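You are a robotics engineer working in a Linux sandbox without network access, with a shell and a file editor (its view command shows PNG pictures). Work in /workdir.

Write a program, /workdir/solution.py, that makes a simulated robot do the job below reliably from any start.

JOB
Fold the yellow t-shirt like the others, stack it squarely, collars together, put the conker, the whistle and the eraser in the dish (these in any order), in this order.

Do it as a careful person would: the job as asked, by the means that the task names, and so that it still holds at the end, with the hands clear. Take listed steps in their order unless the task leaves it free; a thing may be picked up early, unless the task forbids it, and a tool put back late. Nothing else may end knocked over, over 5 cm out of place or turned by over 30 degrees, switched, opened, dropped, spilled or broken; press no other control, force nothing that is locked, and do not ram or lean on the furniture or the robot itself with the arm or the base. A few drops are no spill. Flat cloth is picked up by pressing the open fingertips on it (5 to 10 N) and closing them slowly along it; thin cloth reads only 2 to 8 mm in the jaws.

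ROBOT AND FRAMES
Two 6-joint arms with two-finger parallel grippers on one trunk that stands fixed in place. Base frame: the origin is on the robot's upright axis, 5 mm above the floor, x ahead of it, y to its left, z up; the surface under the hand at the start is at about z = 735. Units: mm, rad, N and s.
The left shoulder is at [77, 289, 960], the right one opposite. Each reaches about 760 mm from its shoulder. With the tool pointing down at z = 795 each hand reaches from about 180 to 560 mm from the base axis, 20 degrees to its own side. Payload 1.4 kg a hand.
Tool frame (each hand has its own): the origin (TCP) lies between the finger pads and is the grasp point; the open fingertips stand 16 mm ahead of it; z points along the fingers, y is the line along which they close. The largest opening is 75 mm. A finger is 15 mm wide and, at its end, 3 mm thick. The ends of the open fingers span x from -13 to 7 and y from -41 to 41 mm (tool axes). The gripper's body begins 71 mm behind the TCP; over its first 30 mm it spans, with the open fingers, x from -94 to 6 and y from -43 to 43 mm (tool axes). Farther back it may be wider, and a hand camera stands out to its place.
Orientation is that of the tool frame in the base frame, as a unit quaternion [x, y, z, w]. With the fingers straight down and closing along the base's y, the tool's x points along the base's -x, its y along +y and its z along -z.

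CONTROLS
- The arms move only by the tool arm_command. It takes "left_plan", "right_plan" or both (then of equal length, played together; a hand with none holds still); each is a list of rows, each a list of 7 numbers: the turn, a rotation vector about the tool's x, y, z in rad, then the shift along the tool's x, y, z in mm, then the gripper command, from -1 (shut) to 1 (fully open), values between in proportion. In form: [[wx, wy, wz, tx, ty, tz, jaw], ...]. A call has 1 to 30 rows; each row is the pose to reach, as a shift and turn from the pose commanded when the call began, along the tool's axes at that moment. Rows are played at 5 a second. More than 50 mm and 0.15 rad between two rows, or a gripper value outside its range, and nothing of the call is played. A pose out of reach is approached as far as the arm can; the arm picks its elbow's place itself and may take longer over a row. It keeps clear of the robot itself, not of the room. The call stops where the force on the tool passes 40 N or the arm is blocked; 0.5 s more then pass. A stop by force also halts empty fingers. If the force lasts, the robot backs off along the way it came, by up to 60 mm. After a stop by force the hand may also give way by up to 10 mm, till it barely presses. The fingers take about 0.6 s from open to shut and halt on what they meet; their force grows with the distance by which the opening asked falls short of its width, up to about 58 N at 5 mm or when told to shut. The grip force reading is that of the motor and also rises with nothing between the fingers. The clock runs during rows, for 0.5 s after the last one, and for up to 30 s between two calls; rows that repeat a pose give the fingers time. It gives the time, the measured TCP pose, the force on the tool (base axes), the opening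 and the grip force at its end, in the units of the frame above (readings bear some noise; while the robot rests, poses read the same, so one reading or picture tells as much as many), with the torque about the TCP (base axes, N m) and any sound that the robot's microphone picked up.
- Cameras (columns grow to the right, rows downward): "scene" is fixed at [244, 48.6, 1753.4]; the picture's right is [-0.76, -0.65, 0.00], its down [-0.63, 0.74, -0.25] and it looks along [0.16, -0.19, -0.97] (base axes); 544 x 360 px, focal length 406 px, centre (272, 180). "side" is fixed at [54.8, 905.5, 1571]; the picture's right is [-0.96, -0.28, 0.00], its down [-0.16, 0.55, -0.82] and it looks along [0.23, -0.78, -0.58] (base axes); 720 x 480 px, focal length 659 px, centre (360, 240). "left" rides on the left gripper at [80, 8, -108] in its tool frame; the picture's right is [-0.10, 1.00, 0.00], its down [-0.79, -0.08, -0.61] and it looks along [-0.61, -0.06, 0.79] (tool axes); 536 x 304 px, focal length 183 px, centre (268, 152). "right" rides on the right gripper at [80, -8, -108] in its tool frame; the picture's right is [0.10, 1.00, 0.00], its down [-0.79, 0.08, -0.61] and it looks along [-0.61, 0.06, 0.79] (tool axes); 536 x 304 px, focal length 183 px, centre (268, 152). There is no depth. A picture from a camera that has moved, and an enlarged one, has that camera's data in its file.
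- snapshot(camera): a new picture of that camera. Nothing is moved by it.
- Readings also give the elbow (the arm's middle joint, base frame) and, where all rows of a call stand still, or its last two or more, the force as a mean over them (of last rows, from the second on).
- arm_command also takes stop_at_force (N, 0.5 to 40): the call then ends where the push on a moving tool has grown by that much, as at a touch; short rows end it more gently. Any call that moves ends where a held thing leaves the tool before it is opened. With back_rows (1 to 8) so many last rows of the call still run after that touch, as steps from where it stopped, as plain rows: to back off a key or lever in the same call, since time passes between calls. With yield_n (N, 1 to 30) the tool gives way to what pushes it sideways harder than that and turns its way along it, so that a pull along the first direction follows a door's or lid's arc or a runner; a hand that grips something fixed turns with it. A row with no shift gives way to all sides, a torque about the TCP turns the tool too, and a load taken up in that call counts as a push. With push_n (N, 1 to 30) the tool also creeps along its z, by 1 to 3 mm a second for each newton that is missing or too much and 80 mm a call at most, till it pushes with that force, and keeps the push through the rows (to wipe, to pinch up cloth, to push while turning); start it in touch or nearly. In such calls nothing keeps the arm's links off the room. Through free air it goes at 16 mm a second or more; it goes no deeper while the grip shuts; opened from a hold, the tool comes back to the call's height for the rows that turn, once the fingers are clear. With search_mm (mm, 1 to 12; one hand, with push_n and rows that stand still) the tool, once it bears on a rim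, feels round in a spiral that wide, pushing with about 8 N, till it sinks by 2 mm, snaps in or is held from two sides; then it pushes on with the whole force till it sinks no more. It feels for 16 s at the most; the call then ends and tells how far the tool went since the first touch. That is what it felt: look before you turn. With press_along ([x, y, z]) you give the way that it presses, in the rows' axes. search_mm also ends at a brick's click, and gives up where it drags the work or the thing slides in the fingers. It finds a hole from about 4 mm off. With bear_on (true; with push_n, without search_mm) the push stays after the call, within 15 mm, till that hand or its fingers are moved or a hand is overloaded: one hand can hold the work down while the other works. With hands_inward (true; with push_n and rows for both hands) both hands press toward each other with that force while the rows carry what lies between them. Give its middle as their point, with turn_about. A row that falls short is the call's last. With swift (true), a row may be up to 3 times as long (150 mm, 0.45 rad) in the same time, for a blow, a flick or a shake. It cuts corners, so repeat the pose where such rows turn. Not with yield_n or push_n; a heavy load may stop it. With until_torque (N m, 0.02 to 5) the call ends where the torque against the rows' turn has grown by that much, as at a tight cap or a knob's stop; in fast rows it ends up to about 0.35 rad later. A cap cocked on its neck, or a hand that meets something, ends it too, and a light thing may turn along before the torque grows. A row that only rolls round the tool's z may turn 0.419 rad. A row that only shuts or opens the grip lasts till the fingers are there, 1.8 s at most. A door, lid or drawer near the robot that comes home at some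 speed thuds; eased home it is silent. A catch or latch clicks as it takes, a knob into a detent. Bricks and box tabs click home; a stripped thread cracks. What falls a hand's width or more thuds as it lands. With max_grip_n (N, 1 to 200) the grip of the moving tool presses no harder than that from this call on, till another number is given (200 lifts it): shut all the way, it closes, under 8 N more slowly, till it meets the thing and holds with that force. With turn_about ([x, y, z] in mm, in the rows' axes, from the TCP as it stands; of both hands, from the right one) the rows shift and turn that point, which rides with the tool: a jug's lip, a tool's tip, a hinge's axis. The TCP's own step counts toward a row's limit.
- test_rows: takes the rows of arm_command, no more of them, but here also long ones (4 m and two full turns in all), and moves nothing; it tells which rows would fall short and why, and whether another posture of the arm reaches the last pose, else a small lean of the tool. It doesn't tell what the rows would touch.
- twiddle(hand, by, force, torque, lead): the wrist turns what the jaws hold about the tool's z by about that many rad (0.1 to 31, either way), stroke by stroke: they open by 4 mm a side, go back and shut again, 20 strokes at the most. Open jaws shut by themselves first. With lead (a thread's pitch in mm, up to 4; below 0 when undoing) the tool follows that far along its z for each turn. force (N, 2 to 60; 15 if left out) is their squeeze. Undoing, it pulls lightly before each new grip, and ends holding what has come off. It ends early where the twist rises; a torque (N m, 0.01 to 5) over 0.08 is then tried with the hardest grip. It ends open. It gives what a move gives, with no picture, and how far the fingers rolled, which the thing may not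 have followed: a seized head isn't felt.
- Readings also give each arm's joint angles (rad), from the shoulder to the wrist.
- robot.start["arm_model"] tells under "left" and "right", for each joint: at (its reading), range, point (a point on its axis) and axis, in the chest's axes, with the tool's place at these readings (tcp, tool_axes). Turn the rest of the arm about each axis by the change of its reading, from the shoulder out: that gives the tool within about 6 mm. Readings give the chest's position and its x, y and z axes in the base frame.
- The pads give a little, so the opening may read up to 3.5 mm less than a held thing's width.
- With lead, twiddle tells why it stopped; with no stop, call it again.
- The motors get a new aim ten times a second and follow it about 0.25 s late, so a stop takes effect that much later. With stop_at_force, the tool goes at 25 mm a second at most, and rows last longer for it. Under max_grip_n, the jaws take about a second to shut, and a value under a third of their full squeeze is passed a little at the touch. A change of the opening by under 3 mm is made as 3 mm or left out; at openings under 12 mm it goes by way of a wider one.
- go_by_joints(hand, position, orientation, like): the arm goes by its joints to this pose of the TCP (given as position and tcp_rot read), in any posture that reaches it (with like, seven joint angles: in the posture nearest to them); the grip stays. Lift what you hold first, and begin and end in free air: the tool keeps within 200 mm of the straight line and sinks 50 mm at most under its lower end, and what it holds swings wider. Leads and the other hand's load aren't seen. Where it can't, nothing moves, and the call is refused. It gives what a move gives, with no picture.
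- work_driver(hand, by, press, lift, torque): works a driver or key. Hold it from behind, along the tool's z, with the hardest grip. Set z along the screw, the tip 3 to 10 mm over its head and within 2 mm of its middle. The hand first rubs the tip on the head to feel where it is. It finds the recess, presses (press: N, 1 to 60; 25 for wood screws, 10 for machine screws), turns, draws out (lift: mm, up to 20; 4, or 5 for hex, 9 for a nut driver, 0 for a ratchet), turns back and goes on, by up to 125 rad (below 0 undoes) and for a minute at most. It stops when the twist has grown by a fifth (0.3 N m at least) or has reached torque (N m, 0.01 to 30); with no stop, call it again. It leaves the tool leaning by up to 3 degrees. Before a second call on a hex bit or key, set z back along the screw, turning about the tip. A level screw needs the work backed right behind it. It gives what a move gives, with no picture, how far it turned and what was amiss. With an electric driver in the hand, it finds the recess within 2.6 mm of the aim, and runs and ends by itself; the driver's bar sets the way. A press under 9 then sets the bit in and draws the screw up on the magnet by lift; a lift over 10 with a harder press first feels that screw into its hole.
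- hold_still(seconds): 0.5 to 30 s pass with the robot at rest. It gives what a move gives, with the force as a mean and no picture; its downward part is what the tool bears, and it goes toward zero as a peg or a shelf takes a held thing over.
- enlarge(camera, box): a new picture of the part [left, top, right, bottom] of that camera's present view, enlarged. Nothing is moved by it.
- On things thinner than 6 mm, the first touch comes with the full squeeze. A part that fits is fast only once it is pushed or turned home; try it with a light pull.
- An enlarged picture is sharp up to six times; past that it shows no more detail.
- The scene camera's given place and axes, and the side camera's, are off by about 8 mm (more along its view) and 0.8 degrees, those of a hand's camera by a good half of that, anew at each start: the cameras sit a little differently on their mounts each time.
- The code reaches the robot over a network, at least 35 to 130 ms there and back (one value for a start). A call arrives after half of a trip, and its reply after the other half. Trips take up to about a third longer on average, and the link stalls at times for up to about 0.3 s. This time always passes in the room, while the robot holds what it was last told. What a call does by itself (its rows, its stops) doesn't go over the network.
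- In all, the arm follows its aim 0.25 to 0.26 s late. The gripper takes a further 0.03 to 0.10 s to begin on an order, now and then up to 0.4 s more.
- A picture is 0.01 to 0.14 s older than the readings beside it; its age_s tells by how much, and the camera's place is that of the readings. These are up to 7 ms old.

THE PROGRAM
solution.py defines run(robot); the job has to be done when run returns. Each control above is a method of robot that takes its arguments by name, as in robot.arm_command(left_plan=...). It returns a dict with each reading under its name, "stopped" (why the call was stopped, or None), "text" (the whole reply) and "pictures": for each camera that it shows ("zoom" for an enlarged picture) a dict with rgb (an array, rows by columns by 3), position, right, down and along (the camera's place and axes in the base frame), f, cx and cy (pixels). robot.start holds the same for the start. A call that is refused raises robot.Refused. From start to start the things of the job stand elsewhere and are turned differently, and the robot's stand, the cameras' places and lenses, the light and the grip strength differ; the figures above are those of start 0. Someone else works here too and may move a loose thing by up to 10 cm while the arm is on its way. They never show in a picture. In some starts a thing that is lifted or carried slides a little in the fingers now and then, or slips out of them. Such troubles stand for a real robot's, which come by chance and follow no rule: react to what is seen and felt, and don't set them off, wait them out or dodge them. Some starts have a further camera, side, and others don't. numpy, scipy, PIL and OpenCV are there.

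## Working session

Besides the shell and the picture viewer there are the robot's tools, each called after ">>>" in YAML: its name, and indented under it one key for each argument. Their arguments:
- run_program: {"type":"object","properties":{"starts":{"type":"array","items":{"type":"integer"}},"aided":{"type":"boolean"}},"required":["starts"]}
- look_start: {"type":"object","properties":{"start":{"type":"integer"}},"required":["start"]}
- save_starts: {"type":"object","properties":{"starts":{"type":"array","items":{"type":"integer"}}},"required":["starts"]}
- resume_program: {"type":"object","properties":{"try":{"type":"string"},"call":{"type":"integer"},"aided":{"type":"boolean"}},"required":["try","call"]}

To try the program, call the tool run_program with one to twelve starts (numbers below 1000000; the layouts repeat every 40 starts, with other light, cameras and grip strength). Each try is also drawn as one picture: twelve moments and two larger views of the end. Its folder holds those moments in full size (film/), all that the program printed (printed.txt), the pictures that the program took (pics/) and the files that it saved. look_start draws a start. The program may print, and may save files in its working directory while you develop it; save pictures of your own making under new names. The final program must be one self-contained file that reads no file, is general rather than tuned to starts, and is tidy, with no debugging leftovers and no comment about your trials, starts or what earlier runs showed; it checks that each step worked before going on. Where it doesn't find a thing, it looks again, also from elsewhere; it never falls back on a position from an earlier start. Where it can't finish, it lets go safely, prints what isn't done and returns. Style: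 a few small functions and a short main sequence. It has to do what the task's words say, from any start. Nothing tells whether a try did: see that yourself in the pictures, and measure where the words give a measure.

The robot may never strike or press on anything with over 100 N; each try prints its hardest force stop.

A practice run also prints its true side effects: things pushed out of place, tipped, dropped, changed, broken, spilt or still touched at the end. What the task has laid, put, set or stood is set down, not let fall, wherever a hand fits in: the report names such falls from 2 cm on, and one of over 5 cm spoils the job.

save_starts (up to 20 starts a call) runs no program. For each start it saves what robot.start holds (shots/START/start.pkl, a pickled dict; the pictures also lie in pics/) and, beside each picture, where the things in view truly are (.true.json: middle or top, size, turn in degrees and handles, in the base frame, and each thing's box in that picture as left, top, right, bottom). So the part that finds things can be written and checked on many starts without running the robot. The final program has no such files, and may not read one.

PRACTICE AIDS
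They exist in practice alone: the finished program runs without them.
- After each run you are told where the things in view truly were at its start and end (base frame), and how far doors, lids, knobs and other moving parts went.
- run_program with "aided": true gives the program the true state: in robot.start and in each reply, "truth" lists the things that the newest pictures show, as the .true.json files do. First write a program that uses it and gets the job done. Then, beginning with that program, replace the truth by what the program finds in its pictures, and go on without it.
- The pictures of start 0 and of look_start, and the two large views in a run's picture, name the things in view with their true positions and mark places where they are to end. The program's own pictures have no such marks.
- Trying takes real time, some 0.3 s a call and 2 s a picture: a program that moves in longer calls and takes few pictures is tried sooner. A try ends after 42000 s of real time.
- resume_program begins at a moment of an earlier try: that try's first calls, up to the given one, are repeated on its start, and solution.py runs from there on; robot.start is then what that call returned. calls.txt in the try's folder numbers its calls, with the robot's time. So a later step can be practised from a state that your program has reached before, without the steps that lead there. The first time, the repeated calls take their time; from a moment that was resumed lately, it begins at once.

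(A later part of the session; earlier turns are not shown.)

```bash
cd /workdir && cat dev/p1.py dev/p2.py
```

```text
"""Fold the yellow t-shirt, stack it on the pile, then put the three small things in the dish.

Units are mm, N and s; headings and tilts are in degrees. A hand's place is that of its fingertips.
"""
import re
from collections import namedtuple
from contextlib import contextmanager, suppress
from itertools import chain, product

import cv2
import numpy as np
from scipy.spatial import cKDTree
from scipy.spatial.transform import Rotation


class Trouble(Exception):
    """A step could not be done."""


# ---------------------------------------------------------------- arms

HANDS = ("left", "right")
SIDE = {"left": 1, "right": -1}
MOUNT = {hand: np.array([60.0, 300.0 * side, 960.0]) for hand, side in SIDE.items()}
UP = np.array([0.0, 0.0, 1.0])
TIP = np.array([4.0, 0.0, 16.0])  # the fingertips, from the TCP in the tool's axes
BOOM = np.array([76.0, 0.0, -124.0])  # the hand's camera, from the fingertips
OPEN = 75.0
EMPTY, THIN = 0.8, 4.0  # shut jaws read more than this with cloth, and with a small thing, in them
EASY_STRETCH, FULL_STRETCH = 560.0, 775.0  # from the mount: with the fingers down, and with them level
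JOINT_MIN = np.array([-2.5, -1.5, 0.5, -1.5, 0.08, -2.02])
JOINT_MAX = np.array([2.5, 2.0, 3.0, 1.5, 3.06, 2.02])
JOINT_LAG = np.radians([0.22, 0.9, 0.58, 0.62, 0.48, 0.4])  # friction makes a joint trail by this
JOINT_STIFFNESS = np.array([80e3, 80e3, 80e3, 10e3, 10e3, 10e3])  # N mm / rad

Pose = namedtuple("Pose", "tip axes jaw press", defaults=(None, 0.0))


def unit(vector):
    return vector / np.linalg.norm(vector)


def distance(one, other):
    return np.linalg.norm(one - other, axis=-1)


def turn(vector):
    return Rotation.from_rotvec(vector).as_matrix()


def turn_of(matrix):
    return Rotation.from_matrix(matrix).as_rotvec()


def level(heading):
    return np.array([np.cos(np.radians(heading)), np.sin(np.radians(heading)), 0.0])


def heading_of(vector):
    return np.degrees(np.arctan2(vector[1], vector[0]))


def tool_axes(heading, tilt=0.0):
    """Fingers down, leaning by tilt toward heading, and closing across it."""
    return turn(UP * np.radians(heading)) @ turn([0, -np.radians(tilt), 0]) @ np.diag([-1.0, 1.0, -1.0])


def forward(hand, joints):
    """The fingertips, the tool's axes and the Jacobian at these six joint angles."""
    side = SIDE[hand]
    links = [(0, 0, 0), (20, 0, 0), (0, 0, 264), (245, 0, 60), (74, 0, 0), (0, 0, 0)]
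    hinges = np.array([(0, 0, -side), (0, 1, 0), (0, 1, 0), (0, 1, 0), (0, 0, side), (-side, 0, 0)])
    place, frame, places, pins = MOUNT[hand], np.eye(3), [], []
    for link, hinge, angle in zip(links, hinges, joints - np.pi / 2 * np.array([0, 0, 1, 0, 1, 0])):
        place = place + frame @ link
        places.append(place)
        pins.append(frame @ hinge)
        frame = frame @ turn(hinge * angle)
    axes = frame @ [[0, 0, 1], [0, 1, 0], [-1, 0, 0]]
    tip = place + axes @ (TIP + [44, 0, 166.3])
    return tip, axes, np.vstack([np.cross(pins, tip - np.array(places)).T, np.transpose(pins)])


def inverse(hand, tip, axes):
    """The joint angles for a pose; one out of reach gives angles outside the joints' ranges."""
    wrist = tip - axes @ (TIP + [44, 0, 166.3]) - MOUNT[hand]
    out, fingers = unit(wrist * [1, 1, 0]), axes[:, 2]
    swivel = np.arcsin(np.clip(fingers @ np.cross(UP, out), -1, 1))
    pitch = (np.arctan2(fingers @ out, fingers[2]) + 1) % (2 * np.pi) - 1
    ahead, above = wrist @ out - 20 - 74 * np.sin(pitch), wrist[2] - 74 * np.cos(pitch)
    upper, fore = 264.0, 252.2
    bend = np.arccos(np.clip((ahead**2 + above**2 - upper**2 - fore**2) / (2 * upper * fore), -1, 1))
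    shoulder = np.arctan2(ahead, above) - np.arctan2(fore * np.sin(bend), upper + fore * np.cos(bend))
    elbow = bend + np.arctan2(60, 245)
    unrolled = np.cos(pitch) * out - np.sin(pitch) * UP
    roll = np.arctan2(np.cross(unrolled, axes[:, 0]) @ fingers, unrolled @ axes[:, 0])
    side = SIDE[hand]
    return np.array([-side * np.arctan2(out[1], out[0]), shoulder, elbow, pitch - shoulder - elbow,
                     np.pi / 2 + side * swivel, -side * roll])


class Arm:
    """One arm: where it is sent, and how far its joints and its camera are off their readings."""

    def __init__(self, hand, readings):
        self.hand = hand
        self.offsets = np.zeros(6)
        self.lag = np.zeros(6)
        self.jaw = readings[hand + "_finger_gap"]
        self.read(readings)
        self.halt()

    def halt(self):
        self.command, self.joints, self.press = (self.tcp, self.tcp_axes), self.measured, 0.0

    def read(self, readings):
        self.measured = np.delete(readings[self.hand + "_joint angles"], 2)
        self.tcp = np.array(readings[self.hand + "_position"], float)
        self.tcp_axes = Rotation.from_quat(readings[self.hand + "_tcp_rot"]).as_matrix()
        self.gap = readings[self.hand + "_finger_gap"]

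    @property
    def goal(self):
        return Pose(*forward(self.hand, self.joints + self.offsets)[:2], self.jaw, self.press)

    @property
    def tip(self):
        return forward(self.hand, self.measured + self.offsets)[0]

    def bearing(self, point):
        return heading_of(point - MOUNT[self.hand])

    def stretch(self, point):
        return distance(point[..., :2], MOUNT[self.hand][:2])

    def solve(self, tip, axes):
        return inverse(self.hand, tip, axes) - self.offsets

    def reaches(self, tip, axes, spare=0.05):
        joints = self.solve(tip, axes)
        return bool(np.all(joints > JOINT_MIN + spare) and np.all(joints < JOINT_MAX - spare))

    def leaned(self, tip, axes, jaw=None, by=0):
        """The pose with the tool leaned outward by an angle, or as near to that as the reach allows."""
        for angle in sorted(range(-60, 102, 2), key=lambda angle: abs(angle - by)):
            leaning = turn(level(self.bearing(tip) - 90) * np.radians(angle)) @ axes
            if self.reaches(tip, leaning, 0.08):
                return Pose(tip, leaning, jaw)
        raise Trouble(f"the {self.hand} hand cannot reach {np.round(tip)}")

    def above(self, pose, height):
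        return self.leaned(pose.tip + height * UP, pose.axes, pose.jaw)

    def landing(self, pose):
        """The last poses on the way down to a pose, close together so that it is reached gently."""
        return [self.above(pose, height) for height in (14, 8, 3)]

    def straight(self, start, end, count):
        """Steps (six joints, jaw, press) along a straight line."""
        twist, steps = turn_of(end.axes @ start.axes.T), []
        for part in np.arange(1, count + 1) / count:
            tip, jaw, press = (start[k] + part * (end[k] - start[k]) for k in (0, 2, 3))
            axes = turn(part * twist) @ start.axes
            if not self.reaches(tip, axes, 0.0):
                axes = self.leaned(tip, axes).axes
            steps.append(np.r_[self.solve(tip, axes), jaw, press])
        return steps

    def commands(self, steps):
        """For each step the TCP pose to command, which makes up for friction and adds the press."""
        joints, lag, commands = self.joints, self.lag, []
        for step in steps:
            lag = np.clip(lag + np.clip((step[:6] - joints) / 0.006, -1, 1), -1, 1)
            joints = step[:6]
            give = -forward(self.hand, joints)[2][2] * step[7] / JOINT_STIFFNESS
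            aim = np.clip(joints + lag * JOINT_LAG + give, JOINT_MIN, JOINT_MAX)
            tip, axes, _ = forward(self.hand, aim)
            commands.append((tip - axes @ TIP, axes, lag, step))
        return commands

    def rows(self, commands):
        origin, frame = self.command
        return [np.r_[turn_of(frame.T @ axes), frame.T @ (tcp - origin),
                      np.clip(2 * step[6] / OPEN - 1, -1, 1)].tolist() for tcp, axes, _, step in commands]

    def sent(self, command):
        *self.command, self.lag, step = command
        self.joints, self.jaw, self.press = step[:6], step[6], step[7]


def subdivided(arms, steps):
    """The arms' commands for their joint steps, with any step halved that is too long for one row."""
    steps = [[np.r_[arm.joints, arm.jaw, arm.press], *own] for arm, own in zip(arms, steps)]
    for _ in range(8):
        commands = [arm.commands(own[1:]) for arm, own in zip(arms, steps)]
        too_long = {k for arm, own in zip(arms, commands) for k, (a, b) in enumerate(zip([arm.command] + own, own))
                    if distance(a[0], b[0]) > 48 or np.linalg.norm(turn_of(b[1] @ a[1].T)) > 0.14}
        if not too_long:
            break
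        for k, own in product(sorted(too_long, reverse=True), steps):
            own.insert(k + 1, (own[k] + own[k + 1]) / 2)
    return commands


class Body:
    """Both arms, moved together."""

    def __init__(self, robot):
        self.robot = robot
        self.arms = {hand: Arm(hand, robot.start) for hand in HANDS}
        self.left, self.right = self.arms.values()

    def read(self, readings):
        for arm in self.arms.values():
            arm.read(readings)

    def glide(self, speed=120.0, **paths):
        """Move each named hand straight through its poses (one, or a list), in step with the other."""
        paths = {hand: path if isinstance(path, list) else [path] for hand, path in paths.items()}
        last = {hand: self.arms[hand].goal for hand in paths}
        steps = {hand: [] for hand in paths}
        for poses in zip(*paths.values()):
            ends = {hand: pose if pose.jaw is not None else pose._replace(jaw=last[hand].jaw)
                    for hand, pose in zip(paths, poses)}
            seconds = max(max(np.linalg.norm(end.tip - last[hand].tip) / speed, abs(end.press - last[hand].press) / 12,
                              np.linalg.norm(turn_of(end.axes @ last[hand].axes.T)) / 0.6)
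                          for hand, end in ends.items())
            for hand, end in ends.items():
                steps[hand] += self.arms[hand].straight(last[hand], end, int(5 * seconds) + 1)
            last = ends
        self.play(steps)

    def follow(self, speed, *pairs):
        """Move both hands through pairs of poses."""
        self.glide(speed, **{hand: [pair[hand] for pair in pairs] for hand in HANDS})

    def swing(self, **poses):
        """Move each named hand to a pose by its joints, through free air."""
        spans = {}
        for hand, pose in poses.items():
            arm = self.arms[hand]
            if np.linalg.norm(arm.tip - arm.goal.tip) > 25:
                self.regain(arm)
            jaw = arm.jaw if pose.jaw is None else pose.jaw
            spans[hand] = np.r_[arm.joints, arm.jaw, 0], np.r_[arm.solve(pose.tip, pose.axes), jaw, 0]
        count = max(int(np.abs(end - start)[:6].max() / 0.1) + 1 for start, end in spans.values())
        self.play({hand: np.linspace(*span, count + 1)[1:] for hand, span in spans.items()})

    def play(self, steps):
        """Play each named hand's joint steps, in as many calls as it takes."""
        arms, steps = [self.arms[hand] for hand in steps], list(steps.values())
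        while len(steps[0]):
            commands = subdivided(arms, steps)
            played = self.send(arms, [own[:30] for own in commands])
            steps = [[step for *_, step in own[played:]] for own in commands]

    def send(self, arms, commands):
        """Make one call, and tell how many rows it played: a row that falls short is its last."""
        reply = self.robot.arm_command(**{arm.hand + "_plan": arm.rows(own) for arm, own in zip(arms, commands)})
        self.read(reply)
        short_rows = re.findall(r"row (\d+)", " ".join(str(reply[key]) for key in reply if "out of reach" in key))
        played = max(map(int, short_rows), default=len(commands[0]))
        for arm, own in zip(arms, commands):
            arm.sent(own[played - 1])
            if reply["stopped"]:
                arm.halt()
        if reply["stopped"]:
            raise Trouble(f"a move {reply['stopped']}")
        if short_rows:
            missing = max(distance(arm.tip, arm.goal.tip) for arm in arms)
            for arm in arms:
                self.regain(arm)
            if missing > 40:
                raise Trouble("a hand fell short of its goal")
        return played

    def regain(self, arm):
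        """Give an arm whose commanded pose is in doubt a known one again: the pose that it is in."""
        with suppress(self.robot.Refused):
            reply = self.robot.go_by_joints(hand=arm.hand, position=arm.tcp.tolist(),
                                            orientation=Rotation.from_matrix(arm.tcp_axes).as_quat().tolist(),
                                            like=np.insert(arm.measured, 2, 0).tolist())
            arm.halt()
            self.read(reply)


# ---------------------------------------------------------------- pictures

class Frame(namedtuple("Frame", "origin heading")):
    """A level frame: along its heading, to the left of it, and up."""

    def at(self, along, left, up=0.0):
        return self.world([along, left, up])

    def world(self, points):
        return self.origin + points @ turn(UP * np.radians(self.heading)).T

    def local(self, points):
        return (points - self.origin) @ turn(UP * np.radians(self.heading))

    def toward(self, other, count):
        """Evenly spaced frames from this one to the other."""
        return list(map(Frame, *(np.linspace(first, last, count) for first, last in zip(self, other))))


Blob = namedtuple("Blob", "frame length width points core")
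RING = np.array([level(heading) for heading in range(0, 360, 10)])

# Tests on log(red / green), log(blue / green) and log(green), each taken against the table top's.
COLOURS = {
    "table": lambda r, b, v: (abs(r) < 0.055) & (abs(b) < 0.06),
    "ground": lambda r, b, v: COLOURS["table"](r, b, v) | (abs(r - 0.1) < 0.1) & (v > -0.1),
    "yellow": lambda r, b, v: (abs(r - 0.21) < 0.13) & (b < -0.33),
    "print": lambda r, b, v: (r > 0.5) & (b < -0.12),
    "green": lambda r, b, v: (r < -0.03) & (r > -0.3) & (b < -0.15),
    "dish": lambda r, b, v: (r < -0.13) & (abs(b + 0.03) < 0.09),
    "warm": lambda r, b, v: (r > 0.24 + np.clip(v, -0.8, 0) / 20) & (b > -0.3),
}


def grown(mask, by):
    return cv2.dilate(mask.astype(np.uint8), np.ones((2 * by + 1, 2 * by + 1), np.uint8)) > 0


def shrunk(mask, by):
    return ~grown(~mask, by)


def thinned(points, step):
    cell = [step, step, 0.5]
    return np.unique(np.round(points / cell), axis=0) * cell


def log_colour(rgb):
    red, green, blue = np.log(cv2.GaussianBlur(np.float32(rgb), (0, 0), 0.8) + 2).transpose(2, 0, 1)
    return np.dstack([red - green, blue - green, green])


def table_colour(rgb):
    """The table top's colour in this camera, told from the greys by its distance to the shirt's yellow."""
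    colour = log_colour(rgb).reshape(-1, 3)
    r, b, _ = colour.T
    yellow = (b < -0.29) & (abs(r - 0.1) < 0.12)
    expected = np.median(r[yellow]) - 0.2 if yellow.sum() > 300 else -0.1
    table = (abs(r - expected) < 0.06) & (abs(b - 0.05) < 0.1)
    return np.median(colour[table], axis=0) if table.sum() > 300 else np.array([-0.1, 0.05, 4.9])


class Picture(namedtuple("Picture", "camera joints rgb colour position axes focal centre")):
    """A picture and its camera; the columns of axes are the picture's right, down and depth."""

    def mask(self, name):
        return COLOURS[name](*self.colour.transpose(2, 0, 1))

    def moved(self, error):
        return self._replace(position=self.position + self.axes @ error[:3], axes=self.axes @ turn(error[3:]))

    def project(self, points):
        seen = (points - self.position) @ self.axes
        return self.centre + self.focal * seen[..., :2] / np.maximum(seen[..., 2:], 1e-3)

    def cast(self, pixels, height):
        """The points at this height that show at the pixels."""
        rays = np.c_[(pixels - self.centre) / self.focal, np.ones(len(pixels))] @ self.axes.T
        return self.position + rays * (height - self.position[2]) / np.minimum(rays[:, 2:], -1e-3)

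    def sample(self, image, points):
        """The image's values at a grid of points; zero where they are out of view."""
        pixels = np.float32(np.clip(self.project(points) - 0.5, -9, 9999))
        return cv2.remap(np.float32(image), pixels, None, cv2.INTER_LINEAR)

    def blobs(self, name, height):
        """The patches of a colour, as they would lie at this height, the largest first."""
        mask, table = np.uint8(shrunk(grown(self.mask(name), 1), 1)), self.mask("table")
        patches, _ = cv2.findContours(mask, cv2.RETR_EXTERNAL, cv2.CHAIN_APPROX_NONE)
        for patch in sorted(patches, key=cv2.contourArea, reverse=True)[:40]:
            hull = cv2.fillConvexPoly(np.zeros_like(mask), cv2.convexHull(patch), 1)
            inside = cv2.drawContours(hull & ~table, [patch], 0, 1, -1)
            points = self.cast(np.argwhere(inside)[:, ::-1] + 0.5, height)
            depth = cv2.distanceTransform(inside, cv2.DIST_L2, 5)[inside > 0]
            middle, (length, width), angle = cv2.minAreaRect(np.float32(points[:, :2]))
            heading = (angle + 90 * (length < width) + 90) % 180 - 90
            yield Blob(Frame(np.r_[middle, height], heading), max(length, width), min(length, width),
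                       points, np.average(points, axis=0, weights=depth**4))

    def border(self, inner, outer):
        """Pixels, to a fraction, where the colour is halfway between two neighbouring regions."""
        image = cv2.GaussianBlur(np.float32(self.rgb), (0, 0), 0.7)
        masks = [shrunk(self.mask(name), 1) for name in (inner, outer)]
        one, other = (cv2.GaussianBlur(image * mask[..., None], (0, 0), 2)
                      / (cv2.GaussianBlur(np.float32(mask), (0, 0), 2)[..., None] + 1e-9) for mask in masks)
        side = ((image - (one + other) / 2) * (one - other)).sum(-1)
        near = (grown(masks[0], 5) & grown(masks[1], 5))[:-1, :-1]
        here, found = side[:-1, :-1], []
        for beside, step in ((side[:-1, 1:], (1, 0)), (side[1:, :-1], (0, 1))):
            crossing = near & (here * beside < 0)
            part = here[crossing] / (here - beside)[crossing]
            found.append(np.argwhere(crossing)[:, ::-1] + 0.5 + np.outer(part, step))
        return np.vstack(found)


class Eyes:
    """Takes pictures, and corrects their cameras' places by what has been learnt of their errors."""

    def __init__(self, body):
        self.body = body
        self.errors = {camera: np.zeros(6) for camera in ("scene", *HANDS)}
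        self.table = {}

    def take(self, camera, box=None):
        robot, arm = self.body.robot, self.body.arms.get(camera)
        data = (robot.enlarge(camera=camera, box=box)["pictures"]["zoom"] if box
                else robot.snapshot(camera=camera)["pictures"][camera])
        if camera not in self.table:
            self.table[camera] = table_colour(data["rgb"])
        axes = Rotation.from_matrix(np.transpose([data["right"], data["down"], data["along"]])).as_matrix()
        return Picture(camera, arm and arm.measured, data["rgb"], log_colour(data["rgb"]) - self.table[camera],
                       np.array(data["position"], float), axes, data["f"], np.array([data["cx"], data["cy"]]))

    def corrected(self, picture):
        if picture.camera in HANDS:
            read_tip, read_axes, _ = forward(picture.camera, picture.joints)
            tip, axes, _ = forward(picture.camera, picture.joints + self.body.arms[picture.camera].offsets)
            twist = axes @ read_axes.T
            picture = picture._replace(position=tip + twist @ (picture.position - read_tip), axes=twist @ picture.axes)
        return picture.moved(self.errors[picture.camera])

    def look(self, camera, box=None):
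        return self.corrected(self.take(camera, box))

    def close_up(self, point, reach):
        """An enlarged picture from the scene camera of what lies within reach of a point."""
        wide = self.look("scene")
        pixels = np.clip(wide.project(point + reach * RING), 0, wide.rgb.shape[1::-1])
        return self.look("scene", np.int32([*pixels.min(axis=0), *pixels.max(axis=0)]).tolist())


class Chart:
    """A level grid round a frame's origin, on which pictures are laid out as seen from above."""

    def __init__(self, frame, reach_along, reach_left, step):
        self.frame, self.step, self.corner = frame, step, -np.array([reach_along, reach_left])
        along, left = np.meshgrid(np.arange(-reach_along, reach_along, step), np.arange(-reach_left, reach_left, step))
        self.points = frame.world(np.dstack([along, left, np.zeros_like(along)]))

    def share(self, picture, name):
        return picture.sample(picture.mask(name), self.points)

    def cells(self, points):
        cells = (self.frame.local(points)[..., :2] - self.corner) / self.step
        return np.int32(np.clip(cells, 0, np.array(self.points.shape[1::-1]) - 1))

    def places(self, cells):
        """The base-frame points of cells given as (column, row)."""
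        flat = self.corner + np.reshape(cells, (-1, 2)) * self.step
        return self.frame.world(np.c_[flat, np.zeros(len(flat))])


# ---------------------------------------------------------------- the spread shirt as a gauge

def mirrored(half):
    return np.vstack([half, np.array(half)[::-1] * [1, -1]])


def dotted(outline, height):
    corners = np.c_[outline, np.full(len(outline), height)]
    return np.vstack([np.linspace(a, b, int(np.linalg.norm(b - a)) + 1, endpoint=False)
                      for a, b in zip(corners, np.roll(corners, -1, axis=0))])


# The shirt's pattern from the middle of its hem: toward the collar, and to the left.
SHIRT = mirrored([(0, 166.5), (264, 167), (247.5, 204), (337, 260), (347, 254), (400, 163), (409, 143),
                  (440, 65), (453, 54), (443, 45), (438, 30), (436, 10)])
APPLE = mirrored([(289 + 44.7 * np.sin(a), 18 + 27 * np.cos(a)) for a in np.radians(range(-130, 131, 10))])
SHIRT_LINES = {("yellow", "table"): dotted(SHIRT, 2.5), ("print", "yellow"): dotted(APPLE, 3.5)}
FINGER_ENDS = np.array([[1.5, -38.8, 0], [1.5, 38.8, 0]])  # of the open hand, from the fingertips' middle
TABLE_HEIGHT = 740.0  # roughly


def spot_shirt(pictures):
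    """Roughly where the spread shirt lies, or None."""
    chart = Chart(Frame(np.array([550.0, 200.0, TABLE_HEIGHT]), 0.0), 600, 750, 5.0)
    evidence = np.clip(sum(chart.share(p, "yellow") - chart.share(p, "table") for p in pictures), -1, 1)
    matches = []
    for heading in range(-40, 41, 2):
        hem = Frame(-225 * level(heading), heading)
        outline = np.int32(hem.world(dotted(SHIRT, 0))[:, :2] / chart.step + 70.5)
        inside = cv2.fillPoly(np.zeros((140, 140), np.float32), [outline], 1)
        _, score, _, cell = cv2.minMaxLoc(cv2.matchTemplate(evidence, 2 * inside - grown(inside, 6), cv2.TM_CCORR))
        matches.append((score / inside.sum(), heading, chart.places(np.add(cell, 70))[0] + hem.origin))
    score, heading, origin = max(matches, key=lambda match: match[0])
    return Frame(origin, heading) if score > 0.35 else None


def linearised(function, values):
    result = function(values)
    return result, np.array([function(values + nudge) - result for nudge in 1e-4 * np.eye(len(values))]) / 1e-4


def register(picture, shirt):
    """Where the camera must be for the shirt's lines to fall on those seen: (position, axes, covariance)."""
    lines = [(picture.border(*colours), shirt.world(dots)) for colours, dots in SHIRT_LINES.items()]
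    error, prior = np.zeros(6), np.diag(np.repeat([30.0, 0.1], 3) ** -2)
    for scale in (20, 20, 12, 8, 5, 3, 2, 1, 1, 1):
        camera, normal, gradient = picture.moved(error), prior.copy(), prior @ error
        for seen, dots in lines:
            pixels = camera.project(dots)
            apart, nearest = cKDTree(pixels).query(seen)
            seen, nearest = seen[apart < 4 * scale + 4], nearest[apart < 4 * scale + 4]
            across = (pixels[nearest] - pixels[nearest - 1])[:, ::-1] * [1, -1]
            across /= np.linalg.norm(across, axis=1, keepdims=True) + 1e-9
            matched = dots[nearest]
            miss, slopes = linearised(lambda e: ((picture.moved(e).project(matched) - seen) * across).sum(1), error)
            weighted = slopes * 0.1 / (scale**2 + miss**2)
            normal += weighted @ slopes.T
            gradient += weighted @ miss
        error -= np.linalg.solve(normal, gradient)
    camera = picture.moved(error)
    return shirt.local(camera.position), turn(-UP * np.radians(shirt.heading)) @ camera.axes, np.linalg.inv(normal)


def finger_ends(picture):
    tip, axes, _ = forward(picture.camera, picture.joints)
    return tip + FINGER_ENDS @ axes.T


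def see_finger_ends(pictures):
    """The pixels of the open fingers' ends: the tops of what is dark in all of one hand's pictures."""
    light, found = np.max([picture.rgb[..., 1] for picture in pictures], axis=0), []
    for column, row in np.int32(pictures[0].project(finger_ends(pictures[0]))):
        patch = cv2.resize(light[row - 22:row + 28, column - 22:column + 22], None, fx=4, fy=4)
        dark = np.uint8(patch < 0.6 * np.percentile(patch, 3) + 0.4 * np.median(patch))
        _, labels, sizes, _ = cv2.connectedComponentsWithStats(dark)
        rows, columns = np.nonzero(labels == 1 + np.argmax(sizes[1:, 4]))
        found.append([column - 22 + (columns[rows < rows.min() + 6].mean() + 0.5) / 4, row - 22 + rows.min() / 4])
    return np.array(found)


def adjust(eyes, shirt, views):
    """Fit the shirt's place, the joints' offsets and the cameras' errors to the registered views."""
    arms = eyes.body.arms
    play = np.diag(np.repeat([1.5, 0.004], 3) ** 2)
    whiteners = [np.linalg.inv(np.linalg.cholesky(spread + play * (p.camera in HANDS))) for p, _, _, spread in views]
    own = [[view[0] for view in views if view[0].camera == hand] for hand in HANDS]
    fingers = [(pictures[-1], see_finger_ends(pictures)) for pictures in own if len(pictures) > 3]
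    usual = {hand: forward(hand, inverse(hand, MOUNT[hand] + [320, 0, -100], tool_axes(0)))[2] for hand in HANDS}

    def adopt(values):
        eyes.errors = dict(zip(("scene", *HANDS), values[4:22].reshape(3, 6)))
        arms["left"].offsets, arms["right"].offsets = values[22:].reshape(2, 6)
        return Frame(values[:3], np.degrees(values[3]))

    def misfit(values):
        place = adopt(values)
        parts = [[(place.origin[2] - TABLE_HEIGHT) / 12]]
        parts += [error / np.repeat([8, 0.014], 3) * (1 + (camera in HANDS)) for camera, error in eyes.errors.items()]
        parts += [usual[hand] @ arm.offsets / np.repeat([5, 0.05], 3) for hand, arm in arms.items()]
        parts += [(p.moved(eyes.errors[p.camera]).project(finger_ends(p)) - seen).ravel() for p, seen in fingers]
        for (picture, position, axes, _), whitener in zip(views, whiteners):
            camera = eyes.corrected(picture)
            parts.append(whitener @ np.r_[(place.world(position) - camera.position) @ camera.axes,
                                          turn_of(camera.axes.T @ turn(UP * values[3]) @ axes)])
        return np.concatenate(parts)

    guess = np.concatenate([shirt.origin, [np.radians(shirt.heading)], *eyes.errors.values(),
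                            *(arm.offsets for arm in arms.values())])
    for tolerance in (30, 5, 3, 3):
        miss, slopes = linearised(misfit, guess)
        weighted = slopes / (1 + (miss / tolerance) ** 2)
        guess = guess - np.linalg.solve(weighted @ slopes.T, weighted @ miss)
    return adopt(guess)


def fit_outline(points, outlines, frame):
    """Shift and turn the frame till its dotted outlines lie on the points: (how many agree, frame)."""
    dots, along = np.vstack(outlines), np.vstack([line - np.roll(line, 1, axis=0) for line in outlines])
    tree, normals = cKDTree(dots[:, :2]), np.cross(along, UP) / np.linalg.norm(along, axis=1, keepdims=True)
    for scale in (30, 30, 20, 12, 8, 5, 3, 3):
        local = frame.local(points)
        apart, nearest = tree.query(local[:, :2])
        miss = ((local - dots[nearest]) * normals[nearest]).sum(1)
        slopes = np.c_[normals[nearest, :2], np.cross(local, normals[nearest])[:, 2]].T
        weighted = slopes / (1 + (apart / scale) ** 2) ** 2
        ahead, left, angle = np.linalg.solve(weighted @ slopes.T + np.diag([1, 1, 1e4]), weighted @ miss)
        frame = Frame(frame.at(ahead, left), frame.heading + np.degrees(angle))
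    return np.sum(apart < 6), frame


def relocate(pictures, lines, frame):
    """Where a pattern lies that is expected near this frame; None if too little of it is seen."""
    points = np.vstack([picture.cast(picture.border(*colours), frame.origin[2] + dots[0, 2])
                        for picture in pictures for colours, dots in lines.items()])
    dots = frame.world(np.vstack(list(lines.values())))
    points = thinned(points[cKDTree(dots).query(points)[0] < 110], 3)
    agreeing, frame = max((fit_outline(points, list(lines.values()), Frame(frame.at(*shift), frame.heading))
                           for shift in product((0, -60, 60), repeat=2)), key=lambda fit: fit[0])
    return frame if agreeing > len(dots) / 12 else None
```

```bash
cd /workdir && cat dev/p3.py dev/p4.py dev/p5.py
```

```text
# ---------------------------------------------------------------- getting ready

def ready_pose(hand):
    return Pose(np.array([370.0, 330.0 * SIDE[hand], 995.0]), tool_axes(5 * SIDE[hand], 20))


def parked_pose(hand):
    return Pose(np.array([130.0, 620.0 * SIDE[hand], 995.0]), tool_axes(78 * SIDE[hand], 20))


def get_ready(body, hands=HANDS):
    body.swing(**{hand: ready_pose(hand) for hand in hands})


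def park(body, hands=HANDS):
    """Take the hands out of the scene camera's view of the work."""
    hands = [hand for hand in hands if distance(body.arms[hand].tip, parked_pose(hand).tip) > 40]
    if hands:
        get_ready(body, hands)
        body.swing(**{hand: parked_pose(hand) for hand in hands})


def look_round(eyes, hands):
    """Pictures of the table from the hands, each held high at three places."""
    body = eyes.body
    for hand in hands:
        get_ready(body, [hand])
        for bearing in np.array([0, -25, -50]) * SIDE[hand]:
            tip = MOUNT[hand] + 380 * level(bearing) - 20 * UP
            body.swing(**{hand: body.arms[hand].leaned(tip, tool_axes(bearing, -15), OPEN)})
            yield eyes.look(hand)
        park(body, [hand])


# Views of the spread shirt: the fingertips in its frame, then the tool's heading and tilt.
GAUGE_VIEWS = {
    "left": [(250, 0, 200, 0, 0), (120, 0, 150, 0, -15), (250, -100, 150, -30, 20),
             (330, -94, 60, 0, 40), (215, 0, 60, -60, 20), (215, 0, 60, 60, 0)],
    "right": [(100, -250, 200, 45, 20), (150, -330, 120, 0, 0), (150, -330, 120, 120, 0),
              (100, -250, 120, 70, 10), (215, -190, 90, 45, 40), (60, -110, 90, 75, 40)],
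}


def calibrate(body, eyes):
    """Find the shirt, and learn from it how the arms and the cameras are off."""
    park(body)
    picture = eyes.take("scene")
    shirt = spot_shirt([picture]) or spot_shirt([picture, *look_round(eyes, HANDS)])
    if not shirt:
        raise Trouble("no spread yellow t-shirt is to be seen")
    views = [(picture, *register(picture, shirt))]
    for hand, arm in body.arms.items():
        get_ready(body, [hand])
        for count, (*place, heading, tilt) in enumerate(GAUGE_VIEWS[hand]):
            body.glide(240, **{hand: arm.leaned(shirt.at(*place), tool_axes(heading, tilt), OPEN)})
            picture = eyes.take(hand)
            views.append((picture, *register(picture, shirt)))
            if count % 3 == 2:
                shirt = adjust(eyes, shirt, views)
        park(body, [hand])
    return shirt


# ---------------------------------------------------------------- what else is on the table

def rectangle(length, width):
    return mirrored([(-length / 2, width / 2), (length / 2, width / 2)])


Kind = namedtuple("Kind", "length width height colour")
PILE = Kind(222, 180, 62, "green")
DISH = Kind(125, 105, 28, "dish")
DISH_LINES = {("dish", "ground"): dotted(rectangle(DISH.length, DISH.width), DISH.height - 2)}
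DISH_FLOOR = 4.0
THING_COUNT = 3
THING_HEIGHT = 22.0
GRASP_HEIGHT = 4.0
TRUNK_FRONT = 172.0


class Scene:
    """What has been seen on the table: the shirt while it lies spread, the pile, the dish and the small things."""

    def __init__(self, robot):
        self.body = Body(robot)
        self.eyes = Eyes(self.body)
        self.height, self.pile_height = TABLE_HEIGHT, PILE.height
        self.shirt = self.pile = self.dish = None
        self.things, self.grasps_tried = [], []

    def find(self, picture, kind):
        """The frame, on the table, of the pile or the dish; None if the picture doesn't show it whole."""
        for blob in picture.blobs(kind.colour, self.height + 0.85 * kind.height):
            if abs(blob.length - kind.length) < 22 and abs(blob.width - kind.width) < 22:
                return Frame(blob.frame.at(0, 0, -0.85 * kind.height), blob.frame.heading)
        return None

    def find_things(self, picture):
        """The brown, red and pink patches in reach that lie in the dish, or near it with table all round them."""
        bare, ring = picture.mask("table") | picture.mask("dish"), 38 * RING[None]
        near = [blob for blob in picture.blobs("warm", self.height + THING_HEIGHT / 2)
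                if blob.width > 12 and 20 < blob.length < 150 and distance(blob.core, self.dish.origin) < 480
                and any(arm.stretch(blob.core) < 640 for arm in self.body.arms.values())]
        return [blob._replace(points=thinned(blob.points, 4)) for blob in near
                if self.in_dish(blob) or blob.length < 105 and picture.sample(bare, blob.core + ring).mean() > 0.25]

    def in_dish(self, thing):
        return np.all(np.abs(self.dish.local(thing.core)[:2]) < [DISH.length / 2, DISH.width / 2])

    def loose(self):
        return [thing for thing in self.things if not self.in_dish(thing)]

    def room_round(self, point):
        return min((distance(point, thing.core) for thing in self.things), default=np.inf)

    def off_shirt(self, pose):
        """How far the fingers' ends keep from the spread shirt as they close."""
        if not self.shirt:
            return np.inf
        swept = self.shirt.local(pose.tip + dotted(rectangle(14, pose.jaw), 0)[::7] @ pose.axes.T)
        return -max(cv2.pointPolygonTest(np.float32(SHIRT), point, True) for point in swept[:, :2].tolist())

    def note(self, picture):
        self.pile = self.find(picture, PILE) or self.pile
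        self.dish = self.find(picture, DISH) or self.dish
        return self.pile and self.dish

    def survey(self, expected=0):
        """Look over the table; from the hands too if the pile, the dish or so many loose things aren't seen."""
        park(self.body)
        if not any(map(self.note, chain([self.eyes.look("scene")], look_round(self.eyes, HANDS[::-1])))):
            raise Trouble("the pile or the dish is not to be seen")
        park(self.body)
        close = self.eyes.close_up(self.dish.origin + [60, 130, 0], 330)
        self.note(close)
        self.things = []
        for picture in chain([close], look_round(self.eyes, HANDS[::-1])):
            self.things += [thing for thing in self.find_things(picture) if self.room_round(thing.core) > 25]
            if len(self.loose()) >= expected or len(self.things) >= THING_COUNT:
                break
        self.things = sorted(self.things, key=lambda thing: (self.in_dish(thing), thing.width))[-THING_COUNT:]
        park(self.body)

    def obstacles(self):
        """Points on top of what a hand must not touch."""
        top = np.array(list(product(np.linspace(-0.5, 0.5, 13), np.linspace(-0.5, 0.5, 11), [1])))
        pile = self.pile.world(top * [PILE.length + 20, PILE.width + 30, self.pile_height])
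        dish = self.dish.world(dotted(rectangle(DISH.length - 6, DISH.width - 6), DISH.height)[::5])
        return np.vstack([pile, dish, *(thing.points + THING_HEIGHT / 2 * UP for thing in self.things)])


class Floor(Chart):
    """How far each place on the table is from its edge, and from all on it but the small things and the shirt."""

    def __init__(self, scene):
        super().__init__(Frame(np.array([500.0, 50.0, scene.height]), 0.0), 400, 550, 2.0)
        free = np.uint8(self.share(scene.eyes.look("scene"), "table") > 0.5)
        cv2.fillPoly(free, [self.cells(scene.shirt.world(dotted(SHIRT, 0)))], 1)
        for thing in scene.things:
            cv2.circle(free, self.cells(thing.frame.origin).tolist(), 15, 1, -1)
        self.room = self.step * cv2.distanceTransform(np.uint8(shrunk(grown(free, 4), 4)), cv2.DIST_L2, 5)

    def room_at(self, points):
        column, row = self.cells(points).T
        return self.room[row, column]


def clearance(pose, obstacles, held=()):
    """How far the hand, and the points it holds, keep from the trunk, the obstacles and all under them."""
    half = pose.jaw / 2
    one_side = [(-2, half, -4, 6), (-8, half + 4, -25, 10), (-22, half + 12, -55, 20),
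                (-84, 15, -102, 18), (-84, 45, -102, 18), (-48, 45, -102, 18), (-12, 45, -102, 18)]
    balls = np.array([*one_side, *np.multiply(one_side, [1, -1, 1, 1]), (*BOOM, 30), *((*point, 1) for point in held)])
    centres = pose.tip + balls[:, :3] @ pose.axes.T
    apart = centres[:, None] - obstacles
    apart[..., 2] = np.maximum(apart[..., 2], 0)
    return (np.minimum(np.sqrt((apart**2).sum(axis=2).min(axis=1)), centres[:, 0] - TRUNK_FRONT) - balls[:, 3]).min()


def best(options, otherwise):
    """The choice with the highest merit, of (merit, choice) pairs."""
    if not options:
        raise Trouble(otherwise)
    return max(options, key=lambda option: option[0])[1]


def lowest(axes):
    """How far over a surface the fingertips must stay for the hand's camera to clear it."""
    return max(46 - (axes @ BOOM)[2], 0)


def let_go(scene):
    """Lower what the hands hold, open them and lift them clear."""
    body = scene.body
    holding = [arm for arm in body.arms.values() if arm.jaw == 0 and arm.gap > EMPTY]
    if holding:
        with_cloth = body.left.jaw == body.right.jaw == 0
        near_pile = with_cloth and any(distance(arm.tip[:2], scene.pile.origin[:2]) < 280 for arm in holding)
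        height = scene.height + 10 + near_pile * scene.pile_height
        with suppress(Trouble):
            body.glide(80, **{arm.hand: arm.above(arm.goal, min(height + lowest(arm.goal.axes) - arm.tip[2], 0))
                              for arm in holding})
    for hand, arm in body.arms.items():
        with suppress(Trouble):
            body.glide(**{hand: [arm.goal._replace(jaw=min(arm.gap + 15, OPEN), press=0.0)] * 2})
    with suppress(Trouble):
        body.glide(**{hand: arm.above(arm.goal, np.clip(950 - arm.tip[2], 0, 130)) for hand, arm in body.arms.items()})


# ---------------------------------------------------------------- moving the small things

GRASP_TURNS = np.array([angle for angle in range(0, 360, 15) if angle % 180 not in (60, 120)])  # not corner to corner


def plan_grasp(scene, thing, handicaps):
    """The arm, pose and tilt for taking a thing at its thickest place; a grasp that has failed is avoided."""
    obstacles, options = scene.obstacles(), []
    tried = [pose.axes for pose in scene.grasps_tried if distance(pose.tip, thing.core) < 25]
    for hand, heading in product(handicaps, thing.frame.heading + GRASP_TURNS):
        arm, frame = scene.body.arms[hand], Frame(thing.core, heading)
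        along, across, _ = frame.local(thing.points).T
        band = across[abs(along) < abs(along).min() + 9]
        tip = frame.at(-2, (band.max() + band.min()) / 2, GRASP_HEIGHT - THING_HEIGHT / 2)
        unfit = handicaps[hand] + np.ptp(band) / 3 + np.ptp(across) / 6
        unfit += 5 * sum(axes[:, 1] @ level(heading + 90) > 0.8 for axes in tried)
        for tilt, off_trunk, spare in product((0, 10, -10, 20, -20, 30, 37), (0, 12, 24), (36, 20)):
            axes = turn([0, np.radians(off_trunk), 0]) @ tool_axes(heading, tilt)
            if arm.reaches(tip, axes, 0.12) and lowest(axes) < GRASP_HEIGHT:
                pose = Pose(tip, axes, min(np.ptp(band) + spare, OPEN))
                room = min(clearance(pose._replace(jaw=jaw), obstacles) for jaw in (pose.jaw, np.ptp(band)))
                awkward = abs(tilt) / 10 + off_trunk / 2 + abs(arm.solve(tip, axes)[5] - arm.joints[5])
                awkward += np.interp(scene.off_shirt(pose), (-4, 6), (30, 0))
                options.append((min(room, 2 * room, 10) + spare / 5 - unfit - awkward, (arm, pose, tilt)))
    return best(options, "a small thing is out of reach")


def see_again(scene, thing, hand):
    """The thing as a hand sees it; as it was known, if from there it runs together with another."""
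    apart = [(distance(other.points, thing.core).min(), other) for other in scene.find_things(scene.eyes.look(hand))]
    seen = best([(-gap, other) for gap, other in apart if gap < 15], "a small thing is no longer where it was")
    return thing if seen.length + seen.width > thing.length + thing.width + 35 else seen


def approach(scene, thing, handicaps):
    """Bring a hand over a thing and look at it from there: (the thing as now seen, arm, grasp, tilt)."""
    body = scene.body
    arm, pose, tilt = plan_grasp(scene, thing, handicaps)
    scene.grasps_tried.append(pose)
    get_ready(body, [arm.hand])
    for _ in range(3):
        body.swing(**{arm.hand: arm.above(pose, 140)})
        body.glide(**{arm.hand: arm.above(pose, 55)})
        thing = see_again(scene, thing, arm.hand)
        hovering, (_, pose, tilt) = pose, plan_grasp(scene, thing, {arm.hand: 0})
        if np.linalg.norm(turn_of(pose.axes @ hovering.axes.T)) < 0.8:
            break
        body.glide(**{arm.hand: arm.above(hovering, 140)})
    else:
        body.swing(**{arm.hand: arm.above(pose, 140)})
    return thing, arm, pose, tilt


def as_held(thing, tip, axes):
    """A grasped thing's points in the tool's axes; the jaws square it, unless they take it nearly end to end."""
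    skew = (thing.frame.heading - heading_of(axes[:, 1])) % 180 - 90
    return (thinned(thing.points, 6) - tip) @ turn(UP * np.radians(skew if abs(skew) < 60 else 0)) @ axes


def take(scene, thing, handicaps):
    """Grasp a thing with the hand that suits best after its handicap: (arm, tilt, the thing in the tool's axes)."""
    scene.things = [other for other in scene.things if other is not thing]
    thing, arm, pose, tilt = approach(scene, thing, handicaps)
    shut = pose._replace(jaw=0)
    scene.body.glide(80, **{arm.hand: [arm.above(pose, 40), *arm.landing(pose), pose, pose, shut, shut]})
    if arm.gap < THIN:
        raise Trouble("the fingers missed a small thing")
    if distance(arm.tip, pose.tip) > 25:
        raise Trouble("the hand was pushed aside in taking a small thing")
    return arm, tilt, as_held(thing, arm.tip if distance(arm.tip, pose.tip) > 7 else pose.tip, pose.axes)


def plan_setting(scene, arm, tilt, held, spots):
    """The pose that sets what is held on one of the spots, given as (point, merit), where there is room."""
    middle = (held.min(axis=0) + held.max(axis=0)) / 2
    obstacles, options = scene.obstacles(), []
    spots = sorted(((point, merit + np.interp(scene.room_round(point), (0, 25, 65), (-70, 0, 20)))
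                    for point, merit in spots), key=lambda spot: spot[1])
    for (point, merit), angle, more in product(spots[-20:], range(0, 360, 15), (0, 12, -12, 24)):
        axes = tool_axes(scene.dish.heading + angle, tilt + more)
        pose = Pose(point + THING_HEIGHT / 2 * UP - axes @ middle, axes, arm.gap + 10)
        if tilt + more < 38 and arm.reaches(pose.tip, axes, 0.12):
            awkward = abs(more) / 6 + np.ptp(held @ axes.T @ level(scene.dish.heading + 90)) / 3
            options.append((min(clearance(pose, obstacles, held), 8) + merit - awkward, pose))
    return best(options, "no place for a small thing is in reach")


def carry_over(scene, arm, end, held):
    """Carry what is held to above a pose, no higher than needed to clear all that is on the way."""
    obstacles = scene.obstacles()
    tips = np.linspace(np.r_[arm.goal.tip[:2], end.tip[2]], end.tip, 16)
    joints = np.linspace(arm.joints, arm.solve(end.tip, end.axes), 16) + arm.offsets
    way = [Pose(tip, forward(arm.hand, own)[1], 0) for tip, own in zip(tips, joints)]
    for height in (40, 60, 85, 110, 135):
        raised = [arm.above(pose, height) for pose in way]
        if min(clearance(pose._replace(jaw=arm.gap), obstacles, held) for pose in raised) > 14:
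            break
    scene.body.glide(100, **{arm.hand: [raised[0], *raised]})
    if arm.gap < THIN:
        raise Trouble("a small thing slipped out of the fingers")


def set_down(body, arm, pose):
    shut = pose._replace(jaw=0)
    down = [arm.above(shut, 36), *arm.landing(shut), shut, shut._replace(press=1.5)]
    body.glide(70, **{arm.hand: [*down, pose, pose, pose, arm.above(pose, 50)]})
    body.glide(**{arm.hand: arm.above(pose, 140)})


def dish_spots(dish, thing):
    """Places in the dish with their merits: long things go best side by side at one end, a round one at the other."""
    dish, is_long = Frame(dish.origin, dish.heading % 180), thing.length > 1.4 * thing.width
    slots = [(-18, -19, is_long), (-18, 19, is_long), (31, 0, not is_long)]
    return [(dish.at(along + ahead, left + aside, DISH_FLOOR), 28 * suits - np.hypot(ahead, aside) / 3)
            for (along, left, suits), ahead, aside in product(slots, (-4, 0, 4), (-4, 0, 4))]


def set_in_dish(scene, arm, tilt, held, spots):
    """Carry what is held over the dish, see from there where the dish is, and set it in."""
    pose = plan_setting(scene, arm, tilt, held, spots)
    for _ in range(3):
        carry_over(scene, arm, pose, held)
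        was, scene.dish = scene.dish, relocate([scene.eyes.look(arm.hand)], DISH_LINES, scene.dish) or scene.dish
        shift = scene.dish.world(was.local(pose.tip)) - pose.tip
        moved = np.linalg.norm(shift) > 35  # less is taken for the cameras' error, and split between them
        pose = arm.leaned(pose.tip + (shift if moved else shift / 2), pose.axes, pose.jaw)
        if not moved:
            break
    set_down(scene.body, arm, pose)


def set_on_table(scene, arm, tilt, held, spots):
    """Set what is held on one of the spots, far enough from the other things to be told from them."""
    spots = [(point, merit + min(scene.room_round(point), 100))
             for point, merit in spots if arm.stretch(point) < EASY_STRETCH]
    pose = plan_setting(scene, arm, tilt, held, spots)
    carry_over(scene, arm, pose, held)
    set_down(scene.body, arm, pose)


@contextmanager
def attempt(scene):
    """A move of a small thing; if it goes wrong, the hands let go, so that it can be tried again."""
    try:
        yield
    except Trouble as trouble:
        print("Trying again, as", trouble)
        let_go(scene)


def fill_dish(scene, free):
    """Put the small things in the dish, looking anew after each; a hand too far from it passes them on."""
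    handicaps = {hand: 15 * (arm.stretch(scene.dish.origin) > 520) for hand, arm in scene.body.arms.items()}
    passing_spots = [(free.at(*shift), 0) for shift in product((-40, 0, 40), repeat=2)]
    placed = 0
    for count in range(12):
        scene.survey(THING_COUNT - placed)
        loose = sorted(scene.loose(), key=lambda thing: distance(thing.core, scene.dish.origin))
        if not loose:
            break
        thing = loose[(count - placed) % len(loose)]
        with attempt(scene):
            arm, tilt, held = take(scene, thing, handicaps)
            if handicaps[arm.hand]:
                set_on_table(scene, arm, tilt, held, passing_spots)
            else:
                set_in_dish(scene, arm, tilt, held, dish_spots(scene.dish, thing))
                placed += 1
    else:
        scene.survey()
    if scene.loose() or max(placed, len(scene.things)) < THING_COUNT:
        raise Trouble("not all of them are seen to lie in it")
```

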